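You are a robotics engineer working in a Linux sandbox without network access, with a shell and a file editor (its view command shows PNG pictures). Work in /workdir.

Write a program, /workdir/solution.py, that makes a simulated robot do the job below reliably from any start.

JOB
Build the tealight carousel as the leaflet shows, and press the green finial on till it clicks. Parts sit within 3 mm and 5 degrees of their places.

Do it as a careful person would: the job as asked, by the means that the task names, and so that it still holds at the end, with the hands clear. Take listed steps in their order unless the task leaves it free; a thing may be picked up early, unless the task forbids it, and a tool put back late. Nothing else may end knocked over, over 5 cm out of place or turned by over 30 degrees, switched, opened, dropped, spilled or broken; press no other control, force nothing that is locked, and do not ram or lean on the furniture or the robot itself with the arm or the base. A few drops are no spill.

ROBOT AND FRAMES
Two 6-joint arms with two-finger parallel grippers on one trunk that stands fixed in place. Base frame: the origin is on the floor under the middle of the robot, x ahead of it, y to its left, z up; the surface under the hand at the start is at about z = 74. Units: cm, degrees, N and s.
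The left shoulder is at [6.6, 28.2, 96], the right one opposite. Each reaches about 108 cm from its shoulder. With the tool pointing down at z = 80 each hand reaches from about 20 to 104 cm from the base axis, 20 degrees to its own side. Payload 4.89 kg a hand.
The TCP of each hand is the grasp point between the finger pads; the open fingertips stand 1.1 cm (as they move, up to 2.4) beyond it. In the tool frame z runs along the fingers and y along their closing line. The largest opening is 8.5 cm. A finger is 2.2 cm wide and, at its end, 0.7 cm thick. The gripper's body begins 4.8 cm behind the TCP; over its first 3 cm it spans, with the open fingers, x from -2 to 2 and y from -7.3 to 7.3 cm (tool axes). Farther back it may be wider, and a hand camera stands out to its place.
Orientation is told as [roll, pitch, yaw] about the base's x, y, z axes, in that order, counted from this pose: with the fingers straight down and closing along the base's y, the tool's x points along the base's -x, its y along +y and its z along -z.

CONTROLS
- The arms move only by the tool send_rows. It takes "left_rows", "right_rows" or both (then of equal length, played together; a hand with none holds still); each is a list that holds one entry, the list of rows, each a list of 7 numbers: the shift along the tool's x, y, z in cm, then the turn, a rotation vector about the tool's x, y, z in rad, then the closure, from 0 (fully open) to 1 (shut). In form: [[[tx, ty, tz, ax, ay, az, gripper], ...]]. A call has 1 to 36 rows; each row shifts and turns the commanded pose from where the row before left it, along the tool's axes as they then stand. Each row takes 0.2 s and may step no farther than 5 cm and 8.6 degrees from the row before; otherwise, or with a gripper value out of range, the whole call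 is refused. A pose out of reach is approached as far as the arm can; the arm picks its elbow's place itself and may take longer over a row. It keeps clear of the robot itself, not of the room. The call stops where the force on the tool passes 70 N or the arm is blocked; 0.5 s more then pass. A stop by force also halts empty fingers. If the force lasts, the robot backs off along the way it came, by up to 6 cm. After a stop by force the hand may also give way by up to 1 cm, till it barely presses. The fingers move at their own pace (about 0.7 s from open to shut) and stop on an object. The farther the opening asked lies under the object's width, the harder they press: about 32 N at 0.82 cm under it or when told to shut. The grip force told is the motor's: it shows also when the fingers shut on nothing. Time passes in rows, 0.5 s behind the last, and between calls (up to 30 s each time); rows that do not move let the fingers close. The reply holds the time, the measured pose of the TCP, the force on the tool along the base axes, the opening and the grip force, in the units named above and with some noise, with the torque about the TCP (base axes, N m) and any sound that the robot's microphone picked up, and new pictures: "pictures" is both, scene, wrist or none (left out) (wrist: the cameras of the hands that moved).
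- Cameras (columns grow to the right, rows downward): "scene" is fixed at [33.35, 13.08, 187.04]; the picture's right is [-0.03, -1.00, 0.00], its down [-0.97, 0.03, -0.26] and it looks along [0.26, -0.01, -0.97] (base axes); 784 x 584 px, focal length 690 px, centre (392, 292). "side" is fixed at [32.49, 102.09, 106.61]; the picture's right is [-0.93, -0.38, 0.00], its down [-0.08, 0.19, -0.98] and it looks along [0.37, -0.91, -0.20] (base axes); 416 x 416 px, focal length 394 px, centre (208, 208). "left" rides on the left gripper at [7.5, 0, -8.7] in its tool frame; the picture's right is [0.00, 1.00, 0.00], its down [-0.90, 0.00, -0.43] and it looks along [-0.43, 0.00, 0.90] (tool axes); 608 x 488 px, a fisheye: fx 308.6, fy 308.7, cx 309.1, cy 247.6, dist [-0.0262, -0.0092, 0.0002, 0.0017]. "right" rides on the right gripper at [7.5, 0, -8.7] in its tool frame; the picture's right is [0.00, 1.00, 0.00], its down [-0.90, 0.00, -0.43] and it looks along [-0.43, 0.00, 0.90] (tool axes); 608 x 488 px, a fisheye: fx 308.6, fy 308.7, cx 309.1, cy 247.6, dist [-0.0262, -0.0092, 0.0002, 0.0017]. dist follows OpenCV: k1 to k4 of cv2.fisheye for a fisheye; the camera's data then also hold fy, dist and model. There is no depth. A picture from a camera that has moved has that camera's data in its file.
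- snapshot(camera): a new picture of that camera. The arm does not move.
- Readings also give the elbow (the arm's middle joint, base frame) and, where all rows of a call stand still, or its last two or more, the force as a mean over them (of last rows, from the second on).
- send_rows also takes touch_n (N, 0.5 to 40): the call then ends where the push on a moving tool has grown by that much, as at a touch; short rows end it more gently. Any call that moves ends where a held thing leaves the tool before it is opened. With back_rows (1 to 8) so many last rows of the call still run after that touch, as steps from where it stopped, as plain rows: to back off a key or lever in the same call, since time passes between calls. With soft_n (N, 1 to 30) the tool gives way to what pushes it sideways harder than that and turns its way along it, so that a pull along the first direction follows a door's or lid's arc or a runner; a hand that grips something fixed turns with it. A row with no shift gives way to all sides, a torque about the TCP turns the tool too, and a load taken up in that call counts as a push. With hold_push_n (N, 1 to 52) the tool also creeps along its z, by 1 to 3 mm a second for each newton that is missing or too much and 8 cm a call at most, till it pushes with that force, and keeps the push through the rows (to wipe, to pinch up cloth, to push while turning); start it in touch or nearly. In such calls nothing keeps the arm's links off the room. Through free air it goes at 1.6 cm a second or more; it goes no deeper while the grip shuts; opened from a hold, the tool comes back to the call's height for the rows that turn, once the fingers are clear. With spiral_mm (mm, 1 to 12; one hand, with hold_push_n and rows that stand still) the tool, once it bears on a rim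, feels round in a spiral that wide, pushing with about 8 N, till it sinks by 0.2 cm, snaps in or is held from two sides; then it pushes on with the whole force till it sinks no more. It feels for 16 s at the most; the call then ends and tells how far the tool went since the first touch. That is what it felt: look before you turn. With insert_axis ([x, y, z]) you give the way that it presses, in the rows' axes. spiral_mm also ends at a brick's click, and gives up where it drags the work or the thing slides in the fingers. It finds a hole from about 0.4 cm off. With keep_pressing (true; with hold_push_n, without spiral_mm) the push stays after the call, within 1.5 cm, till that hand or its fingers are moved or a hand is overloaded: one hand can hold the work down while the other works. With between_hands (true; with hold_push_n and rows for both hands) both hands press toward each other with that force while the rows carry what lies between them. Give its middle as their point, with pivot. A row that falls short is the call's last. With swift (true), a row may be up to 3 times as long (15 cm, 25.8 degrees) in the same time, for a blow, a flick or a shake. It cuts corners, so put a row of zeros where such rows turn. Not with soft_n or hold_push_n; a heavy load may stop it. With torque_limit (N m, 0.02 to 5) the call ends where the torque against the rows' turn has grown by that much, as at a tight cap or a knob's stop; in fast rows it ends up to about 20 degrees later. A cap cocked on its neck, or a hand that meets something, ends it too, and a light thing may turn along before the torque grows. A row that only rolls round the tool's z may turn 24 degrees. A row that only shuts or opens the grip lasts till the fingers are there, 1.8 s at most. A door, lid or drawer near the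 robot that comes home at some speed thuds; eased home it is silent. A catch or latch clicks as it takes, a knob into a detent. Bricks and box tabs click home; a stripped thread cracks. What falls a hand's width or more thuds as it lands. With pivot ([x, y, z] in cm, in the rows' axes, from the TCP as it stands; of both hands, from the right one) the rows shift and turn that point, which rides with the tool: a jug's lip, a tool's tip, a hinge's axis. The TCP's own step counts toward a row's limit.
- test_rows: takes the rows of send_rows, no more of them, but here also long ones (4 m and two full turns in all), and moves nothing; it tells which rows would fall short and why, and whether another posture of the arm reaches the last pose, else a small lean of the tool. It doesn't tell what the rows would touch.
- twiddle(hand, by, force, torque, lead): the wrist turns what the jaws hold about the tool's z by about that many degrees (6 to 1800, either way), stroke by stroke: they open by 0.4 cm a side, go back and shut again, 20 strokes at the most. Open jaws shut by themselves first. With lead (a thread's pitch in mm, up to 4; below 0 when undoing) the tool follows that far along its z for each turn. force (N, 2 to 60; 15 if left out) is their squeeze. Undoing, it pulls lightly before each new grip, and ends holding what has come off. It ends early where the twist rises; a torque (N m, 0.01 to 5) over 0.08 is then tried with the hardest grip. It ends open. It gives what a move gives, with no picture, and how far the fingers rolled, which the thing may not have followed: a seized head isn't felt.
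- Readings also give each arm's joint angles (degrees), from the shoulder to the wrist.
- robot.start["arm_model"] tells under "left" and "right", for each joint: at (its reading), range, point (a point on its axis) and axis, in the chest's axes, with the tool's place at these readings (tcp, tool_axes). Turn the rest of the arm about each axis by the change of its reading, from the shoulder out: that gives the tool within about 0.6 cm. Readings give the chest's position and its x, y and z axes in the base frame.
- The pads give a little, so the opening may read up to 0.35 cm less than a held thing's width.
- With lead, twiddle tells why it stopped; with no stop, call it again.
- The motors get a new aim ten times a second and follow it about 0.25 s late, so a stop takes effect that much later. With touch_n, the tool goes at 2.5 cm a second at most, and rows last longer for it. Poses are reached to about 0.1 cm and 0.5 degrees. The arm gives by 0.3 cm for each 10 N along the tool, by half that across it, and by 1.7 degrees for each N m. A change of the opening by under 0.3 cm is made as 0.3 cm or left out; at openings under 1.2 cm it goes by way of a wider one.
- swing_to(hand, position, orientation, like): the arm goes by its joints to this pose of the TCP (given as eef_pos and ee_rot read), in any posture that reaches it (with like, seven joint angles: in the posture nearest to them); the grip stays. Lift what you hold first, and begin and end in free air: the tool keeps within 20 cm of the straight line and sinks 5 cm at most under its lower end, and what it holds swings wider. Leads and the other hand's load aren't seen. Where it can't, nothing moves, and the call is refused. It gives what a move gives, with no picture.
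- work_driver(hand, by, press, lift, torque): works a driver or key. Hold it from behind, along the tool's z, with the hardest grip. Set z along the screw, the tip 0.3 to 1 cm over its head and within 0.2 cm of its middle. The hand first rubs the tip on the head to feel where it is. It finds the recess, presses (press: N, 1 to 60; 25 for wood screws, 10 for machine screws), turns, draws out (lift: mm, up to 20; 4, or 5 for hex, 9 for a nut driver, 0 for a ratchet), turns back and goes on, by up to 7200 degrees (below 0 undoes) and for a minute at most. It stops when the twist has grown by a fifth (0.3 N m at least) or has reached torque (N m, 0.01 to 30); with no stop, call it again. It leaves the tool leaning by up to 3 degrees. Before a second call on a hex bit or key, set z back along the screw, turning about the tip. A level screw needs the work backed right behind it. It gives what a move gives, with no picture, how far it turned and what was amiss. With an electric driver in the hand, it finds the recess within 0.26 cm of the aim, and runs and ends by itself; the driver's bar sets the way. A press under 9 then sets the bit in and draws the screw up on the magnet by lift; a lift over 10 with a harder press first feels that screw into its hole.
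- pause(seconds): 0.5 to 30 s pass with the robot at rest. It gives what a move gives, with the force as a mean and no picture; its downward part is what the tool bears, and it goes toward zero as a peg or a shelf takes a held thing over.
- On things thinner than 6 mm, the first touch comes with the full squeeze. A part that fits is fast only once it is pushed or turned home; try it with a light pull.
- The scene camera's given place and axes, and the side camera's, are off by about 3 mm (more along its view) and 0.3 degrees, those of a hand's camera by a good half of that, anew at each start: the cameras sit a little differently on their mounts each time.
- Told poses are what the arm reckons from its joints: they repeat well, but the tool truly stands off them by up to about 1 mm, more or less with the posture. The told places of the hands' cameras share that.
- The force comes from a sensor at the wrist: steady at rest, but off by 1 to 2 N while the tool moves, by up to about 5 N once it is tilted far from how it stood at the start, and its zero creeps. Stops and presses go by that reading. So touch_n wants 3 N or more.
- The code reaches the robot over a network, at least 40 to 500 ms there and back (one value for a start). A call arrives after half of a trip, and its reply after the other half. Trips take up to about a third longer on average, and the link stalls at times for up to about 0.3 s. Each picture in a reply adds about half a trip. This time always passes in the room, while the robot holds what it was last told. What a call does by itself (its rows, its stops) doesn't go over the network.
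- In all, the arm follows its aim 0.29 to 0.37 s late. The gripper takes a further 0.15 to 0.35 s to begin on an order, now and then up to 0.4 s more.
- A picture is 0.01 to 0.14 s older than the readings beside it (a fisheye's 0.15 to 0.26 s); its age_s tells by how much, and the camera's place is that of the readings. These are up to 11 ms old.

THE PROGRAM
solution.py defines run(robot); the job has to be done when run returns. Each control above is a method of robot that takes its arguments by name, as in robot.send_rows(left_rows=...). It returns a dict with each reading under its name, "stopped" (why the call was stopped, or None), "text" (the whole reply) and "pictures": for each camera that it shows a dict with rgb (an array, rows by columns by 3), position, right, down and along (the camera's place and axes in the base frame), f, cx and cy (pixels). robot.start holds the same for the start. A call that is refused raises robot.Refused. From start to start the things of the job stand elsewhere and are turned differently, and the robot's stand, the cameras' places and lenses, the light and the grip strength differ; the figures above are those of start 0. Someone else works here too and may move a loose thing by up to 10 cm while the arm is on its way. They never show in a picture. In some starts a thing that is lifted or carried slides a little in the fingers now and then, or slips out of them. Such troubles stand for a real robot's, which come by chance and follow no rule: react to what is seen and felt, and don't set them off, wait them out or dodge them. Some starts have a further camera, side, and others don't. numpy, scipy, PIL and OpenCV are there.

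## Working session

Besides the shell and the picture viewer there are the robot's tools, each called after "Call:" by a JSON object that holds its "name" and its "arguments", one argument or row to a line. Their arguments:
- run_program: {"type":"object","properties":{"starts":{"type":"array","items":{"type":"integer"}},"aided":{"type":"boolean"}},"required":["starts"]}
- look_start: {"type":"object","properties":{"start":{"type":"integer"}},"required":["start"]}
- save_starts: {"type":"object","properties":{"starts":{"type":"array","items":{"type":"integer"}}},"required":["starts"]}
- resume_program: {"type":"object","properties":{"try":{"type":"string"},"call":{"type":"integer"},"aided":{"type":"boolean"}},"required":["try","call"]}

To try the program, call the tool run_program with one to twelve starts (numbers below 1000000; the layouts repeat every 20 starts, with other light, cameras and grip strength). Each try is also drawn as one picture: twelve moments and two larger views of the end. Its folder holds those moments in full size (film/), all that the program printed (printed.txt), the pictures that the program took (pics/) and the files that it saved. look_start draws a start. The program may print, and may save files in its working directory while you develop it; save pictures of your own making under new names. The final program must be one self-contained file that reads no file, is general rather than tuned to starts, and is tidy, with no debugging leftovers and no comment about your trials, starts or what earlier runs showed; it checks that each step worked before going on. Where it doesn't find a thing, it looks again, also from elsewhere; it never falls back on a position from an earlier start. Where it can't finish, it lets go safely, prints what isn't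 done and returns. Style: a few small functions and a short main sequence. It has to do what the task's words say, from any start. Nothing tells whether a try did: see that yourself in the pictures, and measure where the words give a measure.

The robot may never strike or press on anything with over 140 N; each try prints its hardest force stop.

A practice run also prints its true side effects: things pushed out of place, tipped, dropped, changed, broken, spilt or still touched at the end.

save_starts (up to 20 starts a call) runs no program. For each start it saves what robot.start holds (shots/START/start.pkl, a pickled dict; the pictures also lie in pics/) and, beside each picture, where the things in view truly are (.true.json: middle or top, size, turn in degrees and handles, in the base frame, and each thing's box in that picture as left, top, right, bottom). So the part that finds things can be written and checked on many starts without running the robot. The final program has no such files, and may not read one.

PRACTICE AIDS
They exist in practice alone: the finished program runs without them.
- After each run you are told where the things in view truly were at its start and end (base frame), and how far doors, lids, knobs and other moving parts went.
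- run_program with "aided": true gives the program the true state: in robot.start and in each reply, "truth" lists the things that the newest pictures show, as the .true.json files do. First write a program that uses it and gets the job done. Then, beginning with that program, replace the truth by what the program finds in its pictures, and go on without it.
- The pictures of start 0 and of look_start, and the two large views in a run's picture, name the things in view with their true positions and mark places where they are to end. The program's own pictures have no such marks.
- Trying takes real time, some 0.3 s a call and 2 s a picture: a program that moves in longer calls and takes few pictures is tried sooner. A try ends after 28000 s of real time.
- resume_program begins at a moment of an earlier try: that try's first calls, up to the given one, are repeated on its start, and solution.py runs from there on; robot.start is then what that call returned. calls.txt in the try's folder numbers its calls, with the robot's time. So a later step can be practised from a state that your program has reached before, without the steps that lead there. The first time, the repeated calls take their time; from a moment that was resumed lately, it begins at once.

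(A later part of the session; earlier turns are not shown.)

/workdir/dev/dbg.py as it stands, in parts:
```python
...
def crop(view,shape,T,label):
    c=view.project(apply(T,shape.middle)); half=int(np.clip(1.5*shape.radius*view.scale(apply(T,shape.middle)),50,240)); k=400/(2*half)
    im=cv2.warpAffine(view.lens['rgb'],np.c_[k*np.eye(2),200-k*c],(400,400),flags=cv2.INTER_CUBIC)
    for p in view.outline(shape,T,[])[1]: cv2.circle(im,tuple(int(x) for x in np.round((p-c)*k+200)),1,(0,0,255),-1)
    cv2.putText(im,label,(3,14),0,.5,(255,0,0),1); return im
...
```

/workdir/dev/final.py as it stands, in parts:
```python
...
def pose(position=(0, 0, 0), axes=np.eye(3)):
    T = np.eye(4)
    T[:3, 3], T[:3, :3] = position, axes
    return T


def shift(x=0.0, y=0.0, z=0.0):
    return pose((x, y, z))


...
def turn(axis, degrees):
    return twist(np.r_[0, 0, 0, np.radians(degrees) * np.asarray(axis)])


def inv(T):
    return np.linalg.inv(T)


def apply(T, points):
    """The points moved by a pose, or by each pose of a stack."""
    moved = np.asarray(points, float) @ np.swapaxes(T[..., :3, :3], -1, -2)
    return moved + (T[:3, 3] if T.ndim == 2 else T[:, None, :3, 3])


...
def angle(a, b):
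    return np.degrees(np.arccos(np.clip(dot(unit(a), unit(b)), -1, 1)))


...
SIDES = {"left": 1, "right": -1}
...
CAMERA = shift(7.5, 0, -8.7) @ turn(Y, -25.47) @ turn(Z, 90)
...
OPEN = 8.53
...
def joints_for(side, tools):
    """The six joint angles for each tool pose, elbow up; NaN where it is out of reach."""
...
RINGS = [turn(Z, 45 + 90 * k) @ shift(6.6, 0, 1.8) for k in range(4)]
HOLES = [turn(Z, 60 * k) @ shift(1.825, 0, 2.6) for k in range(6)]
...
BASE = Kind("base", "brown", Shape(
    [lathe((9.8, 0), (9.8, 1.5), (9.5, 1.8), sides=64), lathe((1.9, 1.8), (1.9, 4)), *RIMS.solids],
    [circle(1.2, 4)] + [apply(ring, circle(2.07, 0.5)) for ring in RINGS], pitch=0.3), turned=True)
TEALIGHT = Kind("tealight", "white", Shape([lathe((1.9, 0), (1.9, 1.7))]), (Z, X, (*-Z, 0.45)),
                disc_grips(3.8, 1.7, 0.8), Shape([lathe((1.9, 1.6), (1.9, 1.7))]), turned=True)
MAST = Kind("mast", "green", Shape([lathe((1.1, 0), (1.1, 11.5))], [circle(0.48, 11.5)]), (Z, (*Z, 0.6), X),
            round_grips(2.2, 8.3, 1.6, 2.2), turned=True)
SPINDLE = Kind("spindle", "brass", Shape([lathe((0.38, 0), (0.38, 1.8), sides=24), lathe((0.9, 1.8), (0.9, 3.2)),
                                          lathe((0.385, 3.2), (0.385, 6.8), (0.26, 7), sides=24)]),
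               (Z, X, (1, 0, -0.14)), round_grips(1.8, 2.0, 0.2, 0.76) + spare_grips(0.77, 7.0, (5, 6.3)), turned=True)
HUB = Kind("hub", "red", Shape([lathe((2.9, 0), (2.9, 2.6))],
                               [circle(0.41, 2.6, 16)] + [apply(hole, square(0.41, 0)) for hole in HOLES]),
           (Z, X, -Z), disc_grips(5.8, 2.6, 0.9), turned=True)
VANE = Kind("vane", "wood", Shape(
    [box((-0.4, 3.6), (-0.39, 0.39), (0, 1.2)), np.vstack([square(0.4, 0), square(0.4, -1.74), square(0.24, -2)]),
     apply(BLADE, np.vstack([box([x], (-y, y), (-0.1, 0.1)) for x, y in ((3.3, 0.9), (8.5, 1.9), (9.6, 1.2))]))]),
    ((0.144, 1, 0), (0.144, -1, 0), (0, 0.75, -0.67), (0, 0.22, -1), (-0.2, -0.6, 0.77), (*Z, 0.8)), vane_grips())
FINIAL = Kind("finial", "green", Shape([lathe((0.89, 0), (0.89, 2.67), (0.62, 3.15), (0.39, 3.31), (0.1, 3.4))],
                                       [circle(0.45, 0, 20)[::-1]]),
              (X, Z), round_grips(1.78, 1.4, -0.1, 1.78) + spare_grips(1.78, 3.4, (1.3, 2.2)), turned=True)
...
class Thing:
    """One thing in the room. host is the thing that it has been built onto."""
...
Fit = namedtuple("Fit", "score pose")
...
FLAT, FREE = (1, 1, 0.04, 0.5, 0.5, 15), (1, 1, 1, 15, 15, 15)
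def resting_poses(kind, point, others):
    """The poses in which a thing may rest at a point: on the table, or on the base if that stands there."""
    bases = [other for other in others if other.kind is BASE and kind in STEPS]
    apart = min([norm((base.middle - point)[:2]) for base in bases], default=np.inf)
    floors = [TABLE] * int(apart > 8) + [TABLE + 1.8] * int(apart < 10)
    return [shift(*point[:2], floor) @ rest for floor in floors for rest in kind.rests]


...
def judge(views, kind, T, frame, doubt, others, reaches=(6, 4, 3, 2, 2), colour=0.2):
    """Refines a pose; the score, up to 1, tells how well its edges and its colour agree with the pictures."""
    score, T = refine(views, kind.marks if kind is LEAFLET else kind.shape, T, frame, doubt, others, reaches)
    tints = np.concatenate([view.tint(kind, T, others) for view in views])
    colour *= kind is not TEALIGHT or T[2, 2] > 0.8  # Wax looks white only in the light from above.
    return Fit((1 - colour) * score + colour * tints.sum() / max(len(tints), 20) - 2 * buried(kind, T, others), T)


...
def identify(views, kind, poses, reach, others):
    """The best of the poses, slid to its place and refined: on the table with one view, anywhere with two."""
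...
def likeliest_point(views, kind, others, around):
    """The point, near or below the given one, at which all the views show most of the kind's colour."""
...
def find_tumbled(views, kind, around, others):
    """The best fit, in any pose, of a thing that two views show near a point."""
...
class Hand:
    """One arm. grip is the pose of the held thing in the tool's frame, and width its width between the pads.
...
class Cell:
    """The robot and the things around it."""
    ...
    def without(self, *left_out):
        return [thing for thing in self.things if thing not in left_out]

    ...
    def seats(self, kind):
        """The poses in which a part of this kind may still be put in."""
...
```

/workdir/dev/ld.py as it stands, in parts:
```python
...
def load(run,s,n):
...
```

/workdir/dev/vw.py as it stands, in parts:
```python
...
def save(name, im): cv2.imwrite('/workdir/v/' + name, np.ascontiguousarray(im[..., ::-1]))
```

Call:
{"name": "run_program", "arguments": {
  "starts": [104,105,106,107,108,109,110,111,112,113,114,115]
}}

```text
start 104: the program ran to its end; ended at 1130 s after 529 calls; force stops 0; side effects: none; picture: runs/042_start104/film.png
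truly, at the start (base frame, cm): carousel base middle [66.1, 15.7, 76.0], turned -77.0 degrees; tealight middle [80.6, 33.1, 75.1], turned -101.0 degrees; tealight middle [62.1, 38.6, 75.1], turned -15.0 degrees; tealight middle [48.1, 36.6, 75.1], turned 26.0 degrees; tealight middle [74.3, 44.7, 75.1], turned -169.0 degrees; green mast middle [74.0, 38.2, 80.3], turned 91.0 degrees; brass spindle middle [63.9, 32.9, 77.5], turned -45.0 degrees; red hub middle [41.0, 4.0, 75.3], turned -88.0 degrees; wooden vane middle [51.4, 6.4, 75.1], turned -99.0 degrees; wooden vane middle [55.0, -20.7, 75.1], turned -93.0 degrees; wooden vane middle [73.0, -12.2, 76.5], turned 0.0 degrees; wooden vane middle [91.3, 12.7, 75.1], turned 39.0 degrees; wooden vane middle [76.6, -37.3, 75.1], turned -48.0 degrees; wooden vane middle [61.0, -36.6, 75.1], turned -107.0 degrees; green finial middle [74.7, -22.7, 74.9], turned -103.0 degrees; vane holder middle [67.2, -14.5, 75.4], turned -90.0 degrees
truly, at the end (base frame, cm): carousel base middle [66.1, 15.7, 76.0], turned -77.0 degrees; tealight middle [69.5, 21.3, 76.9], turned -105.0 degrees; tealight middle [60.5, 19.2, 76.9], turned -35.0 degrees; tealight middle [62.5, 10.1, 76.9], turned -5.0 degrees; tealight middle [71.7, 12.3, 76.9], turned 157.0 degrees; green mast middle [66.1, 15.7, 81.5], turned 77.0 degrees; brass spindle middle [66.1, 15.7, 89.0], turned -61.0 degrees; red hub middle [66.1, 15.7, 90.0], turned -77.0 degrees; wooden vane middle [67.6, 9.5, 91.0], turned -77.0 degrees; wooden vane middle [61.4, 11.3, 91.0], turned -137.0 degrees; wooden vane middle [72.3, 13.9, 91.0], turned -17.0 degrees; wooden vane middle [59.9, 17.6, 91.0], turned 163.0 degrees; wooden vane middle [64.6, 22.0, 91.0], turned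 103.0 degrees; wooden vane middle [70.8, 20.2, 91.0], turned 43.0 degrees; green finial middle [66.1, 15.7, 93.1], turned -63.0 degrees; pink tablet middle [36.9, -52.0, 79.0], turned -90.0 degrees
The carousel is built, and the finial has clicked on.

start 105: the program ran to its end; ended at 1168 s after 571 calls; force stops 0; side effects: none; picture: runs/042_start105/film.png
truly, at the start (base frame, cm): carousel base middle [66.3, 2.5, 76.0], turned -93.0 degrees; tealight middle [55.8, 25.6, 75.1], turned -104.0 degrees; tealight middle [73.0, 27.3, 75.1], turned 41.0 degrees; tealight middle [49.4, 20.1, 75.1], turned 69.0 degrees; tealight middle [42.1, 33.2, 75.1], turned -153.0 degrees; green mast middle [65.8, 29.2, 80.3], turned 92.0 degrees; brass spindle middle [88.0, 5.8, 77.5], turned -123.0 degrees; red hub middle [88.8, -0.7, 75.3], turned -164.0 degrees; wooden vane middle [46.8, 11.0, 75.1], turned 137.0 degrees; wooden vane middle [47.6, 0.0, 75.1], turned 141.0 degrees; wooden vane middle [82.6, -43.0, 75.1], turned -17.0 degrees; wooden vane middle [40.6, -11.5, 75.1], turned -142.0 degrees; wooden vane middle [55.8, -19.6, 75.1], turned 55.0 degrees; wooden vane middle [87.8, -19.3, 75.1], turned 58.0 degrees; green finial middle [76.1, -11.9, 74.9], turned 157.0 degrees; mast holder middle [65.9, 26.4, 75.3], turned -88.0 degrees
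truly, at the end (base frame, cm): carousel base middle [66.3, 2.5, 76.0], turned -93.0 degrees; tealight middle [71.2, 7.0, 76.9], turned -122.0 degrees; tealight middle [70.8, -2.3, 76.9], turned 4.0 degrees; tealight middle [61.8, 7.3, 76.9], turned 53.0 degrees; tealight middle [61.4, -1.9, 76.9], turned 178.0 degrees; green mast middle [66.3, 2.5, 81.5], turned 61.0 degrees; brass spindle middle [66.3, 2.5, 89.0], turned -123.0 degrees; red hub middle [66.3, 2.5, 90.0], turned -152.0 degrees; wooden vane middle [60.9, 6.0, 91.0], turned 148.0 degrees; wooden vane middle [66.0, -3.9, 91.0], turned -93.0 degrees; wooden vane middle [60.6, -0.5, 91.0], turned -152.0 degrees; wooden vane middle [71.7, -1.0, 91.0], turned -32.0 degrees; wooden vane middle [72.0, 5.5, 91.0], turned 27.0 degrees; wooden vane middle [66.6, 8.9, 91.0], turned 87.0 degrees; green finial middle [66.3, 2.5, 93.1], turned -113.0 degrees; pink tablet middle [36.9, -62.0, 79.0], turned -90.0 degrees
Trouble: the left hand did not get hold of the tealight.
The carousel is built, and the finial has clicked on.

start 106: the program ran to its end; ended at 1094 s after 537 calls; force stops 0; side effects: none; picture: runs/042_start106/film.png
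truly, at the start (base frame, cm): carousel base middle [69.1, 15.9, 76.0], turned -93.0 degrees; tealight middle [54.4, 11.7, 75.1], turned -178.0 degrees; tealight middle [43.3, 12.0, 75.1], turned -81.0 degrees; tealight middle [60.2, 34.2, 75.1], turned 119.0 degrees; tealight middle [49.7, 35.5, 75.1], turned 75.0 degrees; green mast middle [69.0, 37.1, 80.3], turned 91.0 degrees; brass spindle middle [83.9, 8.2, 77.5], turned -72.0 degrees; red hub middle [46.9, 2.1, 75.3], turned 71.0 degrees; wooden vane middle [47.7, -9.3, 75.1], turned 11.0 degrees; wooden vane middle [84.1, -9.5, 75.1], turned -91.0 degrees; wooden vane middle [58.6, -9.7, 75.1], turned 124.0 degrees; wooden vane middle [61.0, -24.1, 75.2], turned -75.0 degrees; wooden vane middle [63.9, -37.2, 75.1], turned -154.0 degrees; wooden vane middle [73.0, -26.0, 76.5], turned 0.0 degrees; green finial middle [52.9, -20.6, 74.9], turned 130.0 degrees; vane holder middle [67.2, -14.5, 75.4], turned -90.0 degrees
truly, at the end (base frame, cm): carousel base middle [69.1, 15.9, 76.0], turned -93.0 degrees; tealight middle [64.2, 11.4, 76.9], turned 180.0 degrees; tealight middle [73.6, 11.0, 76.9], turned -67.0 degrees; tealight middle [64.7, 20.7, 76.9], turned 84.0 degrees; tealight middle [73.9, 20.4, 76.9], turned 57.0 degrees; green mast middle [69.1, 15.9, 81.5], turned 64.0 degrees; brass spindle middle [69.1, 15.9, 89.0], turned -70.0 degrees; red hub middle [69.1, 15.9, 90.0], turned 88.0 degrees; wooden vane middle [63.7, 19.3, 91.0], turned 148.0 degrees; wooden vane middle [74.6, 12.5, 91.0], turned -32.0 degrees; wooden vane middle [68.9, 9.4, 91.0], turned -92.0 degrees; wooden vane middle [63.5, 12.9, 91.0], turned -152.0 degrees; wooden vane middle [69.4, 22.3, 91.0], turned 88.0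 degrees; wooden vane middle [74.8, 18.9, 91.0], turned 28.0 degrees; green finial middle [69.1, 15.9, 93.1], turned -62.0 degrees; pink tablet middle [36.9, -52.0, 79.0], turned -90.0 degrees
Trouble: the tealight is not where it was.
The carousel is built, and the finial has clicked on.

start 107: the program ran to its end; ended at 1149 s after 563 calls; force stops 0; side effects: none; picture: runs/042_start107/film.png
truly, at the start (base frame, cm): carousel base middle [60.0, 10.6, 76.0], turned -81.0 degrees; tealight middle [75.9, 3.0, 75.1], turned 93.0 degrees; tealight middle [80.3, 39.8, 75.1], turned -99.0 degrees; tealight middle [65.4, 37.1, 75.1], turned -30.0 degrees; tealight middle [39.3, 28.7, 75.1], turned -9.0 degrees; green mast middle [76.4, 27.8, 80.3], turned 82.0 degrees; brass spindle middle [66.4, 30.5, 77.5], turned -164.0 degrees; red hub middle [57.3, -7.2, 75.3], turned -177.0 degrees; wooden vane middle [62.1, -19.2, 75.1], turned -121.0 degrees; wooden vane middle [61.0, -33.9, 75.1], turned -119.0 degrees; wooden vane middle [86.1, -15.7, 75.1], turned 11.0 degrees; wooden vane middle [43.4, -15.2, 75.1], turned 156.0 degrees; wooden vane middle [74.5, -25.1, 76.5], turned 2.0 degrees; wooden vane middle [71.3, -37.1, 75.1], turned 173.0 degrees; green finial middle [77.2, -9.4, 74.9], turned 23.0 degrees; vane holder middle [68.5, -18.4, 75.4], turned -88.0 degrees
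truly, at the end (base frame, cm): carousel base middle [60.0, 10.6, 76.0], turned -81.0 degrees; tealight middle [65.3, 6.7, 76.9], turned 97.0 degrees; tealight middle [56.1, 5.3, 76.9], turned 69.0 degrees; tealight middle [63.9, 16.0, 76.9], turned -52.0 degrees; tealight middle [54.7, 14.5, 76.9], turned -17.0 degrees; green mast middle [60.0, 10.6, 81.5], turned 67.0 degrees; brass spindle middle [60.0, 10.6, 89.0], turned 175.0 degrees; red hub middle [60.0, 10.5, 90.0], turned -171.0 degrees; wooden vane middle [66.4, 11.6, 91.0], turned 9.0 degrees; wooden vane middle [55.9, 15.5, 91.0], turned 129.0 degrees; wooden vane middle [62.3, 16.6, 91.0], turned 69.0 degrees; wooden vane middle [57.8, 4.5, 91.0], turned -111.0 degrees; wooden vane middle [64.1, 5.5, 91.0], turned -51.0 degrees; wooden vane middle [53.7, 9.5, 91.0], turned -171.0 degrees; green finial middle [60.0, 10.6, 93.1], turned -66.0 degrees; pink tablet middle [36.9, -57.0, 79.0], turned -90.0 degrees
Trouble: the tealight slipped out of the left hand.
The carousel is built, and the finial has clicked on.

start 108: the program ran to its end; ended at 1090 s after 529 calls; force stops 0; side effects: none; picture: runs/042_start108/film.png
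truly, at the start (base frame, cm): carousel base middle [67.5, 15.6, 76.0], turned -93.0 degrees; tealight middle [62.4, 52.8, 75.1], turned -159.0 degrees; tealight middle [47.0, 30.4, 75.1], turned -72.0 degrees; tealight middle [56.3, 42.1, 75.1], turned -103.0 degrees; tealight middle [54.4, 33.5, 75.1], turned -13.0 degrees; green mast middle [74.2, 41.3, 80.3], turned 60.0 degrees; brass spindle middle [48.3, 18.6, 77.5], turned 11.0 degrees; red hub middle [88.8, -13.3, 75.3], turned -19.0 degrees; wooden vane middle [70.1, -2.7, 75.1], turned 106.0 degrees; wooden vane middle [86.4, 6.9, 75.1], turned 41.0 degrees; wooden vane middle [71.2, -12.2, 76.5], turned 0.0 degrees; wooden vane middle [74.0, -27.0, 75.1], turned -81.0 degrees; wooden vane middle [48.7, -4.2, 75.1], turned 79.0 degrees; wooden vane middle [51.7, -16.2, 75.1], turned 137.0 degrees; green finial middle [49.0, 11.7, 74.9], turned -117.0 degrees; vane holder middle [65.3, -14.5, 75.4], turned -90.0 degrees
truly, at the end (base frame, cm): carousel base middle [67.5, 15.6, 76.0], turned -93.0 degrees; tealight middle [72.0, 10.7, 76.9], turned 166.0 degrees; tealight middle [72.4, 20.0, 76.9], turned -74.0 degrees; tealight middle [62.6, 11.2, 76.9], turned -140.0 degrees; tealight middle [63.1, 20.5, 76.9], turned -35.0 degrees; green mast middle [67.5, 15.6, 81.5], turned 40.0 degrees; brass spindle middle [67.5, 15.6, 89.0], turned 9.0 degrees; red hub middle [67.5, 15.6, 90.0], turned -2.0 degrees; wooden vane middle [70.9, 21.0, 91.0], turned 58.0 degrees; wooden vane middle [73.9, 15.4, 91.0], turned -2.0 degrees; wooden vane middle [61.1, 15.8, 91.0], turned 178.0 degrees; wooden vane middle [64.1, 10.1, 91.0], turned -122.0 degrees; wooden vane middle [70.5, 9.9, 91.0], turned -62.0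 degrees; wooden vane middle [64.5, 21.3, 91.0], turned 118.0 degrees; green finial middle [67.5, 15.6, 93.1], turned 133.0 degrees; pink tablet middle [36.9, -52.0, 79.0], turned -90.0 degrees
The carousel is built, and the finial has clicked on.

start 109: the program ran to its end; ended at 1098 s after 560 calls; force stops 0; side effects: none; picture: runs/042_start109/film.png
truly, at the start (base frame, cm): carousel base middle [76.5, 8.4, 76.0], turned -82.0 degrees; tealight middle [70.2, 47.0, 75.1], turned -111.0 degrees; tealight middle [62.3, 30.5, 75.1], turned -128.0 degrees; tealight middle [61.2, 12.1, 75.1], turned -133.0 degrees; tealight middle [56.1, 19.2, 75.1], turned -27.0 degrees; green mast middle [74.6, 35.5, 80.3], turned 79.0 degrees; brass spindle middle [74.4, 24.1, 77.5], turned 63.0 degrees; red hub middle [54.8, -5.1, 75.3], turned 133.0 degrees; wooden vane middle [46.1, 13.2, 75.1], turned 155.0 degrees; wooden vane middle [85.7, -16.8, 75.1], turned -153.0 degrees; wooden vane middle [57.5, -37.8, 75.1], turned -20.0 degrees; wooden vane middle [58.1, -20.5, 75.1], turned -48.0 degrees; wooden vane middle [60.7, -31.8, 75.1], turned 143.0 degrees; wooden vane middle [86.0, -30.8, 75.1], turned -120.0 degrees; green finial middle [91.5, -6.7, 74.9], turned -86.0 degrees; vane holder middle [72.2, -19.5, 75.4], turned -90.0 degrees
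truly, at the end (base frame, cm): carousel base middle [76.5, 8.4, 76.0], turned -82.0 degrees; tealight middle [81.8, 4.4, 76.9], turned -149.0 degrees; tealight middle [71.2, 12.3, 76.9], turned -151.0 degrees; tealight middle [72.6, 3.1, 76.9], turned -136.0 degrees; tealight middle [80.4, 13.7, 76.9], turned -40.0 degrees; green mast middle [76.5, 8.4, 81.5], turned 57.0 degrees; brass spindle middle [76.5, 8.4, 89.0], turned 58.0 degrees; red hub middle [76.5, 8.4, 90.0], turned 159.0 degrees; wooden vane middle [82.6, 6.1, 91.0], turned -21.0 degrees; wooden vane middle [77.5, 2.1, 91.0], turned -81.0 degrees; wooden vane middle [70.5, 10.8, 91.0], turned 159.0 degrees; wooden vane middle [71.5, 4.4, 91.0], turned -141.0 degrees; wooden vane middle [75.6, 14.8, 91.0], turned 99.0 degrees; wooden vane middle [81.6, 12.5, 91.0], turned 39.0 degrees; green finial middle [76.5, 8.4, 93.1], turned 145.0 degrees; pink tablet middle [41.9, -57.0, 79.0], turned -90.0 degrees
Trouble: the tealight is not where it was.
The carousel is built, and the finial has clicked on.

start 110: the program ran to its end; ended at 1192 s after 546 calls; force stops 0; side effects: none; picture: runs/042_start110/film.png
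truly, at the start (base frame, cm): carousel base middle [65.2, 8.8, 76.0], turned 7.0 degrees; tealight middle [82.3, -0.5, 75.1], turned 65.0 degrees; tealight middle [49.6, 11.0, 75.1], turned -145.0 degrees; tealight middle [80.4, 7.2, 75.1], turned 0.0 degrees; tealight middle [58.4, 42.3, 75.1], turned -112.0 degrees; green mast middle [67.9, 36.8, 80.3], turned 83.0 degrees; brass spindle middle [73.5, 25.3, 77.5], turned -165.0 degrees; red hub middle [40.2, -12.1, 75.3], turned 124.0 degrees; wooden vane middle [59.9, -25.7, 75.1], turned -24.0 degrees; wooden vane middle [42.6, -0.2, 75.1], turned -136.0 degrees; wooden vane middle [57.4, -36.6, 75.1], turned 81.0 degrees; wooden vane middle [80.4, -26.7, 75.1], turned 150.0 degrees; wooden vane middle [74.0, -40.8, 75.1], turned 79.0 degrees; wooden vane middle [93.8, -2.2, 75.1], turned -32.0 degrees; green finial middle [55.7, -8.9, 74.9], turned -82.0 degrees; vane holder middle [67.7, -20.7, 75.4], turned -89.0 degrees
truly, at the end (base frame, cm): carousel base middle [65.2, 8.8, 76.0], turned 7.0 degrees; tealight middle [61.1, 3.6, 76.9], turned 50.0 degrees; tealight middle [60.0, 12.9, 76.9], turned -142.0 degrees; tealight middle [70.5, 4.8, 76.9], turned -7.0 degrees; tealight middle [69.2, 14.0, 76.9], turned -137.0 degrees; green mast middle [65.3, 8.8, 81.5], turned 57.0 degrees; brass spindle middle [65.3, 8.8, 89.0], turned -174.0 degrees; red hub middle [65.3, 8.8, 90.0], turned 158.0 degrees; wooden vane middle [70.4, 12.7, 91.0], turned 38.0 degrees; wooden vane middle [66.1, 2.4, 91.0], turned -82.0 degrees; wooden vane middle [60.2, 4.8, 91.0], turned -142.0 degrees; wooden vane middle [64.4, 15.1, 91.0], turned 98.0 degrees; wooden vane middle [59.3, 11.2, 91.0], turned 158.0 degrees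; wooden vane middle [71.2, 6.3, 91.0], turned -22.0 degrees; green finial middle [65.3, 8.8, 93.1], turned -84.0 degrees; pink tablet middle [36.9, -57.0, 79.0], turned -90.0 degrees
The carousel is built, and the finial has clicked on.

start 111: the program ran to its end; ended at 2960 s after 1300 calls; force stops 0; side effects: none; picture: runs/042_start111/film.png
truly, at the start (base frame, cm): carousel base middle [66.3, 18.7, 76.0], turned -87.0 degrees; tealight middle [64.6, 51.8, 75.1], turned -115.0 degrees; tealight middle [40.8, 18.3, 75.1], turned -157.0 degrees; tealight middle [53.5, 3.8, 75.1], turned 126.0 degrees; tealight middle [37.6, 38.1, 75.1], turned 167.0 degrees; green mast middle [67.9, 40.7, 80.3], turned 81.0 degrees; brass spindle middle [58.4, 34.7, 77.5], turned -171.0 degrees; red hub middle [47.1, 31.1, 75.3], turned -89.0 degrees; wooden vane middle [39.9, 1.0, 75.1], turned 14.0 degrees; wooden vane middle [69.0, -0.7, 76.5], turned 6.0 degrees; wooden vane middle [51.0, -21.4, 75.1], turned -106.0 degrees; wooden vane middle [84.9, -17.0, 75.1], turned -9.0 degrees; wooden vane middle [64.7, -33.7, 75.1], turned 164.0 degrees; wooden vane middle [56.5, -27.3, 75.1], turned -102.0 degrees; green finial middle [88.6, 14.9, 74.9], turned -51.0 degrees; mast holder middle [67.5, 37.9, 75.3], turned -99.0 degrees
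truly, at the end (base frame, cm): carousel base middle [66.3, 18.7, 76.0], turned -87.0 degrees; tealight middle [70.7, 23.7, 76.9], turned -142.0 degrees; tealight middle [71.2, 14.3, 76.9], turned -152.0 degrees; tealight middle [61.9, 13.8, 76.9], turned 145.0 degrees; tealight middle [61.3, 23.1, 76.9], turned 139.0 degrees; green mast middle [66.3, 18.7, 81.5], turned 65.0 degrees; brass spindle middle [66.3, 18.7, 89.0], turned -180.0 degrees; red hub middle [66.3, 18.7, 90.0], turned -87.0 degrees; wooden vane middle [66.7, 12.3, 91.0], turned -87.0 degrees; wooden vane middle [71.7, 22.2, 91.0], turned 33.0 degrees; wooden vane middle [60.9, 15.2, 91.0], turned -147.0 degrees; wooden vane middle [72.1, 15.8, 91.0], turned -27.0 degrees; wooden vane middle [66.0, 25.1, 91.0], turned 93.0 degrees; wooden vane middle [60.6, 21.6, 91.0], turned 153.0 degrees; green finial middle [66.3, 18.7, 93.2], turned -160.0 degrees; pink tablet middle [31.9, -47.0, 79.0], turned -90.0 degrees
Trouble: the finial does not sit right.
Trouble: no loose finial is in sight.
Trouble: no loose finial is in sight.
Trouble: no loose finial is in sight.
Trouble: no loose finial is in sight.
Trouble: no loose finial is in sight.
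Trouble: no loose finial is in sight.
Trouble: no loose finial is in sight.
Trouble: no loose finial is in sight.
Trouble: no loose finial is in sight.
Not done: 1 x finial, the finial's click

start 112: the program ran to its end; ended at 1146 s after 539 calls; force stops 0; side effects: none; picture: runs/042_start112/film.png
truly, at the start (base frame, cm): carousel base middle [61.7, 8.5, 76.0], turned -165.0 degrees; tealight middle [38.8, 37.3, 75.1], turned 110.0 degrees; tealight middle [58.7, 26.1, 75.1], turned 170.0 degrees; tealight middle [41.1, 24.8, 75.1], turned -15.0 degrees; tealight middle [55.8, 44.4, 75.1], turned -109.0 degrees; green mast middle [69.7, 32.3, 80.3], turned 91.0 degrees; brass spindle middle [80.5, 2.0, 77.5], turned -157.0 degrees; red hub middle [39.5, 8.2, 75.3], turned -160.0 degrees; wooden vane middle [67.5, -12.5, 75.1], turned -98.0 degrees; wooden vane middle [87.9, -9.2, 75.1], turned -45.0 degrees; wooden vane middle [42.2, -28.6, 75.1], turned -137.0 degrees; wooden vane middle [35.3, -4.9, 75.1], turned -110.0 degrees; wooden vane middle [84.7, -21.2, 75.1], turned -79.0 degrees; wooden vane middle [73.4, -29.2, 75.1], turned 4.0 degrees; green finial middle [52.5, -22.5, 74.9], turned 148.0 degrees; vane holder middle [62.2, -19.5, 75.4], turned -90.0 degrees
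truly, at the end (base frame, cm): carousel base middle [61.7, 8.5, 76.0], turned -165.0 degrees; tealight middle [58.4, 2.7, 76.9], turned 76.0 degrees; tealight middle [65.1, 14.1, 76.9], turned 158.0 degrees; tealight middle [56.0, 11.9, 76.9], turned -28.0 degrees; tealight middle [67.5, 5.1, 76.9], turned -154.0 degrees; green mast middle [61.7, 8.5, 81.5], turned 63.0 degrees; brass spindle middle [61.7, 8.5, 89.0], turned -159.0 degrees; red hub middle [61.8, 8.4, 90.0], turned -165.0 degrees; wooden vane middle [60.2, 2.2, 91.0], turned -105.0 degrees; wooden vane middle [68.0, 10.2, 91.0], turned 15.0 degrees; wooden vane middle [57.2, 13.0, 91.0], turned 135.0 degrees; wooden vane middle [66.4, 3.9, 91.0], turned -45.0 degrees; wooden vane middle [55.5, 6.7, 91.0], turned -165.0 degrees; wooden vane middle [63.4, 14.7, 91.0], turned 75.0 degrees; green finial middle [61.7, 8.5, 93.1], turned -90.0 degrees; pink tablet middle [31.9, -57.0, 79.0], turned -90.0 degrees
The carousel is built, and the finial has clicked on.

start 113: the program ran to its end; ended at 1231 s after 547 calls; force stops 0; side effects: none; picture: runs/042_start113/film.png
truly, at the start (base frame, cm): carousel base middle [65.0, 11.2, 76.0], turned -91.0 degrees; tealight middle [64.3, 48.6, 75.1], turned -71.0 degrees; tealight middle [56.1, 35.5, 75.1], turned -155.0 degrees; tealight middle [80.3, -2.0, 75.1], turned -123.0 degrees; tealight middle [36.6, 25.0, 75.1], turned -7.0 degrees; green mast middle [71.7, 31.7, 80.3], turned 93.0 degrees; brass spindle middle [62.3, 28.3, 77.5], turned 64.0 degrees; red hub middle [42.9, 17.3, 75.3], turned -21.0 degrees; wooden vane middle [53.7, -14.8, 75.1], turned -123.0 degrees; wooden vane middle [50.1, 1.1, 75.1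], turned 77.0 degrees; wooden vane middle [74.3, -14.1, 75.1], turned 82.0 degrees; wooden vane middle [43.0, -25.4, 75.1], turned -139.0 degrees; wooden vane middle [70.5, -34.2, 75.1], turned -114.0 degrees; wooden vane middle [40.0, -7.1, 75.1], turned 157.0 degrees; green finial middle [69.5, -10.0, 74.9], turned 149.0 degrees; vane holder middle [62.2, -19.5, 75.4], turned -90.0 degrees
truly, at the end (base frame, cm): carousel base middle [65.0, 11.2, 76.0], turned -91.0 degrees; tealight middle [69.5, 6.4, 76.9], turned -103.0 degrees; tealight middle [60.4, 15.9, 76.9], turned -172.0 degrees; tealight middle [60.3, 6.6, 76.9], turned -123.0 degrees; tealight middle [69.7, 15.7, 76.9], turned -9.0 degrees; green mast middle [65.0, 11.2, 81.5], turned 73.0 degrees; brass spindle middle [65.0, 11.1, 89.0], turned 49.0 degrees; red hub middle [65.0, 11.1, 90.0], turned -30.0 degrees; wooden vane middle [70.6, 7.9, 91.0], turned -30.0 degrees; wooden vane middle [65.0, 4.7, 91.0], turned -90.0 degrees; wooden vane middle [70.6, 14.3, 91.0], turned 30.0 degrees; wooden vane middle [59.4, 7.9, 91.0], turned -150.0 degrees; wooden vane middle [59.5, 14.4, 91.0], turned 150.0 degrees; wooden vane middle [65.0, 17.6, 91.0], turned 90.0 degrees; green finial middle [65.0, 11.1, 93.1], turned -92.0 degrees; pink tablet middle [31.9, -57.0, 79.0], turned -90.0 degrees
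The carousel is built, and the finial has clicked on.

start 114: the program ran to its end; ended at 1118 s after 568 calls; force stops 0; side effects: none; picture: runs/042_start114/film.png
truly, at the start (base frame, cm): carousel base middle [67.9, 13.5, 76.0], turned -90.0 degrees; tealight middle [63.5, 39.8, 75.1], turned -70.0 degrees; tealight middle [67.0, 32.0, 75.1], turned -156.0 degrees; tealight middle [50.5, 16.7, 75.1], turned -20.0 degrees; tealight middle [60.6, 48.0, 75.1], turned 57.0 degrees; green mast middle [74.1, 37.7, 80.3], turned 88.0 degrees; brass spindle middle [62.0, 26.3, 77.5], turned -149.0 degrees; red hub middle [59.1, -7.1, 75.3], turned -70.0 degrees; wooden vane middle [88.3, 5.3, 75.1], turned -135.0 degrees; wooden vane middle [50.1, 7.6, 75.1], turned -179.0 degrees; wooden vane middle [81.9, -5.4, 75.1], turned -57.0 degrees; wooden vane middle [44.0, -9.4, 75.1], turned -120.0 degrees; wooden vane middle [49.6, -5.3, 75.1], turned 87.0 degrees; wooden vane middle [84.5, -28.9, 75.1], turned -133.0 degrees; green finial middle [55.6, -34.6, 74.9], turned 49.0 degrees; mast holder middle [74.0, 34.9, 75.3], turned -92.0 degrees
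truly, at the end (base frame, cm): carousel base middle [67.9, 13.5, 76.0], turned -90.0 degrees; tealight middle [72.5, 8.8, 76.9], turned -93.0 degrees; tealight middle [63.2, 18.2, 76.9], turned -172.0 degrees; tealight middle [63.2, 8.8, 76.9], turned -24.0 degrees; tealight middle [72.5, 18.2, 76.9], turned -1.0 degrees; green mast middle [67.9, 13.5, 81.5], turned 73.0 degrees; brass spindle middle [67.9, 13.5, 89.0], turned -164.0 degrees; red hub middle [67.9, 13.5, 90.0], turned -59.0 degrees; wooden vane middle [74.4, 13.6, 91.0], turned 1.0 degrees; wooden vane middle [71.2, 8.0, 91.0], turned -59.0 degrees; wooden vane middle [64.8, 7.9, 91.0], turned -119.0 degrees; wooden vane middle [64.7, 19.0, 91.0], turned 121.0 degrees; wooden vane middle [71.1, 19.1, 91.0], turned 61.0 degrees; wooden vane middle [61.5, 13.4, 91.0], turned -179.0 degrees; green finial middle [67.9, 13.5, 93.1], turned -74.0 degrees; pink tablet middle [36.9, -52.0, 79.0], turned -90.0 degrees
Trouble: the tealight is not where it was.
Trouble: the hub slipped out of the left hand.
The carousel is built, and the finial has clicked on.

start 115: the program ran to its end; ended at 1129 s after 530 calls; force stops 0; side effects: none; picture: runs/042_start115/film.png
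truly, at the start (base frame, cm): carousel base middle [65.9, 15.3, 76.0], turned 15.0 degrees; tealight middle [42.0, 24.7, 75.1], turned 57.0 degrees; tealight middle [61.0, 41.2, 75.1], turned -98.0 degrees; tealight middle [46.9, 16.5, 75.1], turned 176.0 degrees; tealight middle [50.5, 50.5, 75.1], turned -95.0 degrees; green mast middle [69.4, 40.2, 80.3], turned 75.0 degrees; brass spindle middle [61.0, 35.5, 77.5], turned -173.0 degrees; red hub middle [47.4, -6.9, 75.3], turned 171.0 degrees; wooden vane middle [68.0, -3.0, 76.5], turned 0.0 degrees; wooden vane middle [44.6, -29.6, 75.1], turned -168.0 degrees; wooden vane middle [85.8, -8.1, 75.1], turned 143.0 degrees; wooden vane middle [33.8, 8.0, 75.1], turned 141.0 degrees; wooden vane middle [35.1, -3.0, 75.1], turned 149.0 degrees; wooden vane middle [74.0, -27.7, 75.1], turned 118.0 degrees; green finial middle [48.2, -15.1, 74.9], turned 41.0 degrees; vane holder middle [62.2, -14.5, 75.4], turned -90.0 degrees
truly, at the end (base frame, cm): carousel base middle [65.9, 15.3, 76.0], turned 15.0 degrees; tealight middle [69.2, 21.0, 76.9], turned 59.0 degrees; tealight middle [60.2, 18.6, 76.9], turned -127.0 degrees; tealight middle [71.6, 12.1, 76.9], turned 177.0 degrees; tealight middle [62.6, 9.7, 76.9], turned -140.0 degrees; green mast middle [65.9, 15.3, 81.5], turned 58.0 degrees; brass spindle middle [65.9, 15.3, 89.0], turned 171.0 degrees; red hub middle [65.9, 15.3, 90.0], turned -165.0 degrees; wooden vane middle [72.1, 17.0, 91.0], turned 15.0 degrees; wooden vane middle [59.7, 13.7, 91.0], turned -165.0 degrees; wooden vane middle [70.5, 10.8, 91.0], turned -45.0 degrees; wooden vane middle [64.2, 9.1, 91.0], turned -105.0 degrees; wooden vane middle [67.6, 21.6, 91.0], turned 75.0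 degrees; wooden vane middle [61.4, 19.9, 91.0], turned 135.0 degrees; green finial middle [65.9, 15.3, 93.1], turned -90.0 degrees; pink tablet middle [31.9, -52.0, 79.0], turned -90.0 degrees
The carousel is built, and the finial has clicked on.
```

```bash
cd /workdir/runs/042_start111; ls pics | grep png | sort -n | awk -F_ '$1>95 && $1<260' | tr '\n' ' '; echo; ls pics | grep -c png; sed -n 1,3p calls.txt; cat ../../dev/ld.py; cat printed.txt | head -5
```

```text
101_left.png 105_left.png 110_right.png 122_left.png 123_scene.png 126_left.png 129_left.png 137_left.png 141_left.png 145_right.png 155_left.png 156_scene.png 159_left.png 162_left.png 170_left.png 173_left.png 177_right.png 187_left.png 188_scene.png 191_left.png 194_left.png 202_left.png 205_left.png 208_right.png 218_left.png 219_scene.png 222_left.png 225_left.png 233_left.png 236_left.png 239_right.png 249_left.png 250_scene.png 253_left.png 256_left.png 
389
1 1.6 s snapshot
2 2.1 s test_rows
3 5.7 s send_rows
"""load a logged view with its cell"""
from p7_plan import *
import pickle, glob
np.set_printoptions(precision=2,suppress=True,linewidth=200)
K={k.name:k for k in STOCK}
def load(run,s,n):
    d=pickle.load(open(f'/workdir/runs/{run:03d}_start{s}'+f'/ov/{n:03d}.pkl','rb'))
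    cell=Cell.__new__(Cell); cell.scene_error=np.eye(4); cell.wall=d.get('wall',99.6); cell.cloth=d.get('cloth',np.zeros((0,3)))
    cell.things=[Thing(K[k],T) for k,T,_ in d['things']]
    for t,(_,_,h) in zip(cell.things,d['things']): t.host=None if h is None else cell.things[h]
    cell.hands=[]
    for name,tool,gap,joints,grip,width,held in d['hands']:
        h=Hand.__new__(Hand); h.name,h.side,h.tool,h.gap,h.joints,h.grip,h.width=name,SIDES[name],tool,gap,joints,grip,width
        h.held=None if held is None else cell.things[held]; h.opening=gap; h.whim=0; h.glare=0; h.trail=np.array([np.eye(4)]*2); cell.hands.append(h)
    hand=next((h for h in cell.hands if h.name==d['hand']),None)
    screens=hand.figures()[:2]+cell.other(hand).figures() if hand else sum((h.figures() for h in cell.hands),[])
    cell.first=[View(l,c,cell.other(hand).figures()[:2],cell.other(hand)) for l,c,_,_ in d.get('first',[])]
    return cell,View(d['lens'],d['camera'],screens,hand),hand
Trouble: the finial does not sit right.
Trouble: no loose finial is in sight.
Trouble: no loose finial is in sight.
Trouble: no loose finial is in sight.
Trouble: no loose finial is in sight.
```

```bash
cd /workdir/runs/042_start111; python - <<'EOF'
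import glob,json,os
fs=sorted(glob.glob('pics/*.json'),key=lambda f:int(os.path.basename(f).split('_')[0]))
for f in fs:
    n=int(os.path.basename(f).split('_')[0])
    if 490<n<600:
        d=json.load(open(f)); print(os.path.basename(f),[round(x,1) for x in d['position']],end='; ')
print(); print(d.keys())
EOF
```

```text
499_left.json [66.6, 19.1, 108.1]; 502_left.json [66.9, 14.5, 106.2]; 505_right.json [49.4, 11.1, 109.1]; 516_left.json [66.8, 14.8, 107.3]; 517_scene.json [59.9, -20.5, 223.5]; 520_left.json [81.2, 14.8, 99.5]; 523_left.json [80.7, 24.8, 87.7]; 531_left.json [51.9, 3.7, 82.7]; 534_right.json [47.2, -26.5, 87.4]; 546_right.json [67.7, 18.4, 109.8]; 549_right.json [71.9, 17.6, 107.8]; 552_left.json [66.4, 39.0, 106.5]; 561_right.json [71.8, 17.7, 109.8]; 564_right.json [66.6, 18.8, 114.4]; 568_right.json [72.8, 8.5, 110.5]; 569_scene.json [59.9, -20.5, 223.5]; 572_right.json [66.2, 18.9, 113.1]; 573_scene.json [59.9, -20.5, 223.5]; 576_scene.json [59.9, -20.5, 223.5]; 579_left.json [66.5, 19.0, 114.3]; 582_left.json [60.0, 29.0, 110.4]; 583_scene.json [59.9, -20.5, 223.5]; 586_scene.json [59.9, -20.5, 223.5]; 587_scene.json [59.9, -20.5, 223.5]; 588_scene.json [59.9, -20.5, 223.5]; 591_left.json [66.3, 29.9, 104.0]; 594_left.json [70.2, 2.6, 99.7]; 597_left.json [49.7, 26.2, 99.7]; 
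dict_keys(['position', 'right', 'down', 'along', 'f', 'cx', 'cy', 'fy', 'dist', 'model', 'age_s'])
```

```bash
cd /workdir/runs/042_start111; python - <<'EOF'
from PIL import Image
ims=[Image.open(f'pics/{n}.png').convert('RGB').crop((154,110,454,350)).resize((450,360)) for n in ('561_right','564_right','568_right','572_right','579_left','582_left')]
W=Image.new('RGB',(1350,720))
for i,m in enumerate(ims): W.paste(m,(450*(i%3),360*(i//3)))
W.save('/workdir/v/f111.png')
EOF
```

```text
(no output)
```

View /workdir/v/f111.png

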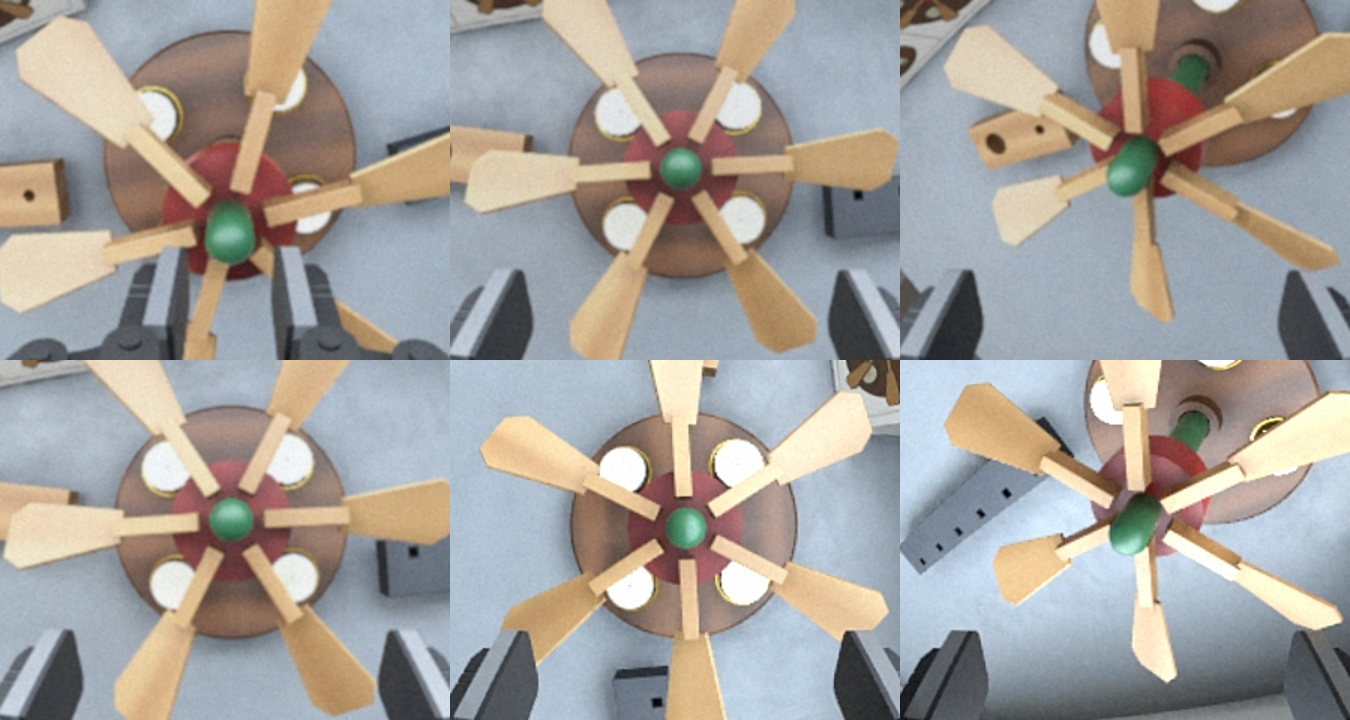

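```bash
cd /workdir/dev; cat > t50.py <<'EOF'
from p7_plan import *
import json
from PIL import Image
np.set_printoptions(precision=2,suppress=True,linewidth=200)
D='/workdir/runs/042_start111/pics/'
def view(n,gap=OPEN):
    d=json.load(open(D+n+'.json')); d['rgb']=np.array(Image.open(D+n+'.png').convert('RGB'))
    cam=pose(d['position'],Rotation.from_matrix(np.c_[d['right'],d['down'],d['along']]).as_matrix())
    h=Hand.__new__(Hand); h.name=n.split('_')[1]; h.side=SIDES[h.name]; h.tool=cam@inv(CAMERA); h.gap=gap; h.joints=np.nan_to_num(joints_for(h.side,h.tool)[0]); h.glare=0
    h.camera,h.calibrations=CAL.get(h.name,CAMERA),[]
    v=h.view(d); CAL[h.name]=h.camera
    return v
CAL={}
cell=Cell.__new__(Cell); cell.hands=[]; cell.things=[]
def add(k,T,host=None):
    t=Thing(k,T); t.host=host; cell.things.append(t); return t
base=add(BASE,shift(66.3,18.7,74)@turn(Z,-87))
for r in RINGS: add(TEALIGHT,base.pose@r,base)
mast=add(MAST,base.pose@shift(z=1.8),base); sp=add(SPINDLE,mast.pose@shift(z=9.7),mast); hub=add(HUB,sp.pose@shift(z=3.2),sp)
for h in HOLES: add(VANE,hub.pose@h,hub)
others=list(cell.things); seat=cell.seats(FINIAL)[0]
def show(tag,f):
    o=inv(seat)@f.pose; print(tag,round(f.score,2),o[:3,3],'tilt',round(angle(o[:3,2],Z),1))
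V={n:view(n) for n in ('564_right','568_right','572_right','579_left','582_left')}
V['561_right']=view('561_right',2.48)
if __name__=='__main__':
    for n,v in V.items():
        show(n+' measure',judge([v],FINIAL,seat,pose(seat[:3,3]),(.1,.1,.1,1,1,3),others))
        show('   hub',Fit(*(lambda f:(f.score,f.pose@shift(z=2.85)))(judge([v],HUB,hub.pose,pose(hub.pose[:3,3]),(.1,.1,.03,.3,.3,.1),cell.without(hub)))))
    mid=apply(seat,FINIAL.shape.middle)
    for a,b in (('564_right','568_right'),('579_left','582_left')):
        show(a+' identify',identify([V[a]],FINIAL,resting_poses(FINIAL,mid,others)+list(cell.seats(FINIAL)),3,others))
        print(likeliest_point([V[a],V[b]],FINIAL,others,mid)-mid)
        show(' tumbled',find_tumbled([V[a],V[b]],FINIAL,mid,others))
        show(' both',judge([V[a],V[b]],FINIAL,seat,pose(mid),FLAT,others,colour=.5))
EOF
python t50.py
```

```text
564_right measure 0.97 [-0.07 -0.04  0.11] tilt 0.3
   hub 0.74 [-0.08 -0.05  0.02] tilt 0.0
568_right measure 0.84 [ 0.   -0.02  0.12] tilt 0.8
   hub 0.75 [-0.06 -0.08 -0.03] tilt 0.5
572_right measure 0.97 [-0.07 -0.05  0.13] tilt 0.4
   hub 0.8 [-0.08 -0.07 -0.  ] tilt 0.1
579_left measure 0.98 [0.01 0.12 0.14] tilt 0.5
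   hub 0.82 [0.02 0.13 0.  ] tilt 0.1
582_left measure 0.86 [-0.04  0.1  -0.02] tilt 1.2
   hub 0.86 [ 0.01  0.08 -0.02] tilt 0.1
561_right measure 0.84 [-0.05  0.08  0.5 ] tilt 0.8
   hub 0.87 [-0.07 -0.07 -0.01] tilt 0.5
564_right identify 0.16 [ -5.16  -1.83 -14.86] tilt 90.0
[-0.8   1.3  -2.15]
 tumbled 0.12 [-3.15 -2.57 -6.01] tilt 67.7
 both 0.88 [-0.08 -0.06 -0.01] tilt 0.3
579_left identify 0.65 [0.02 0.15 0.04] tilt 0.0
[ 0.4  -0.5  -0.95]
 tumbled 0.43 [ 0.35  0.23 -0.78] tilt 7.2
 both 0.89 [ 0.    0.12 -0.03] tilt 0.6
```

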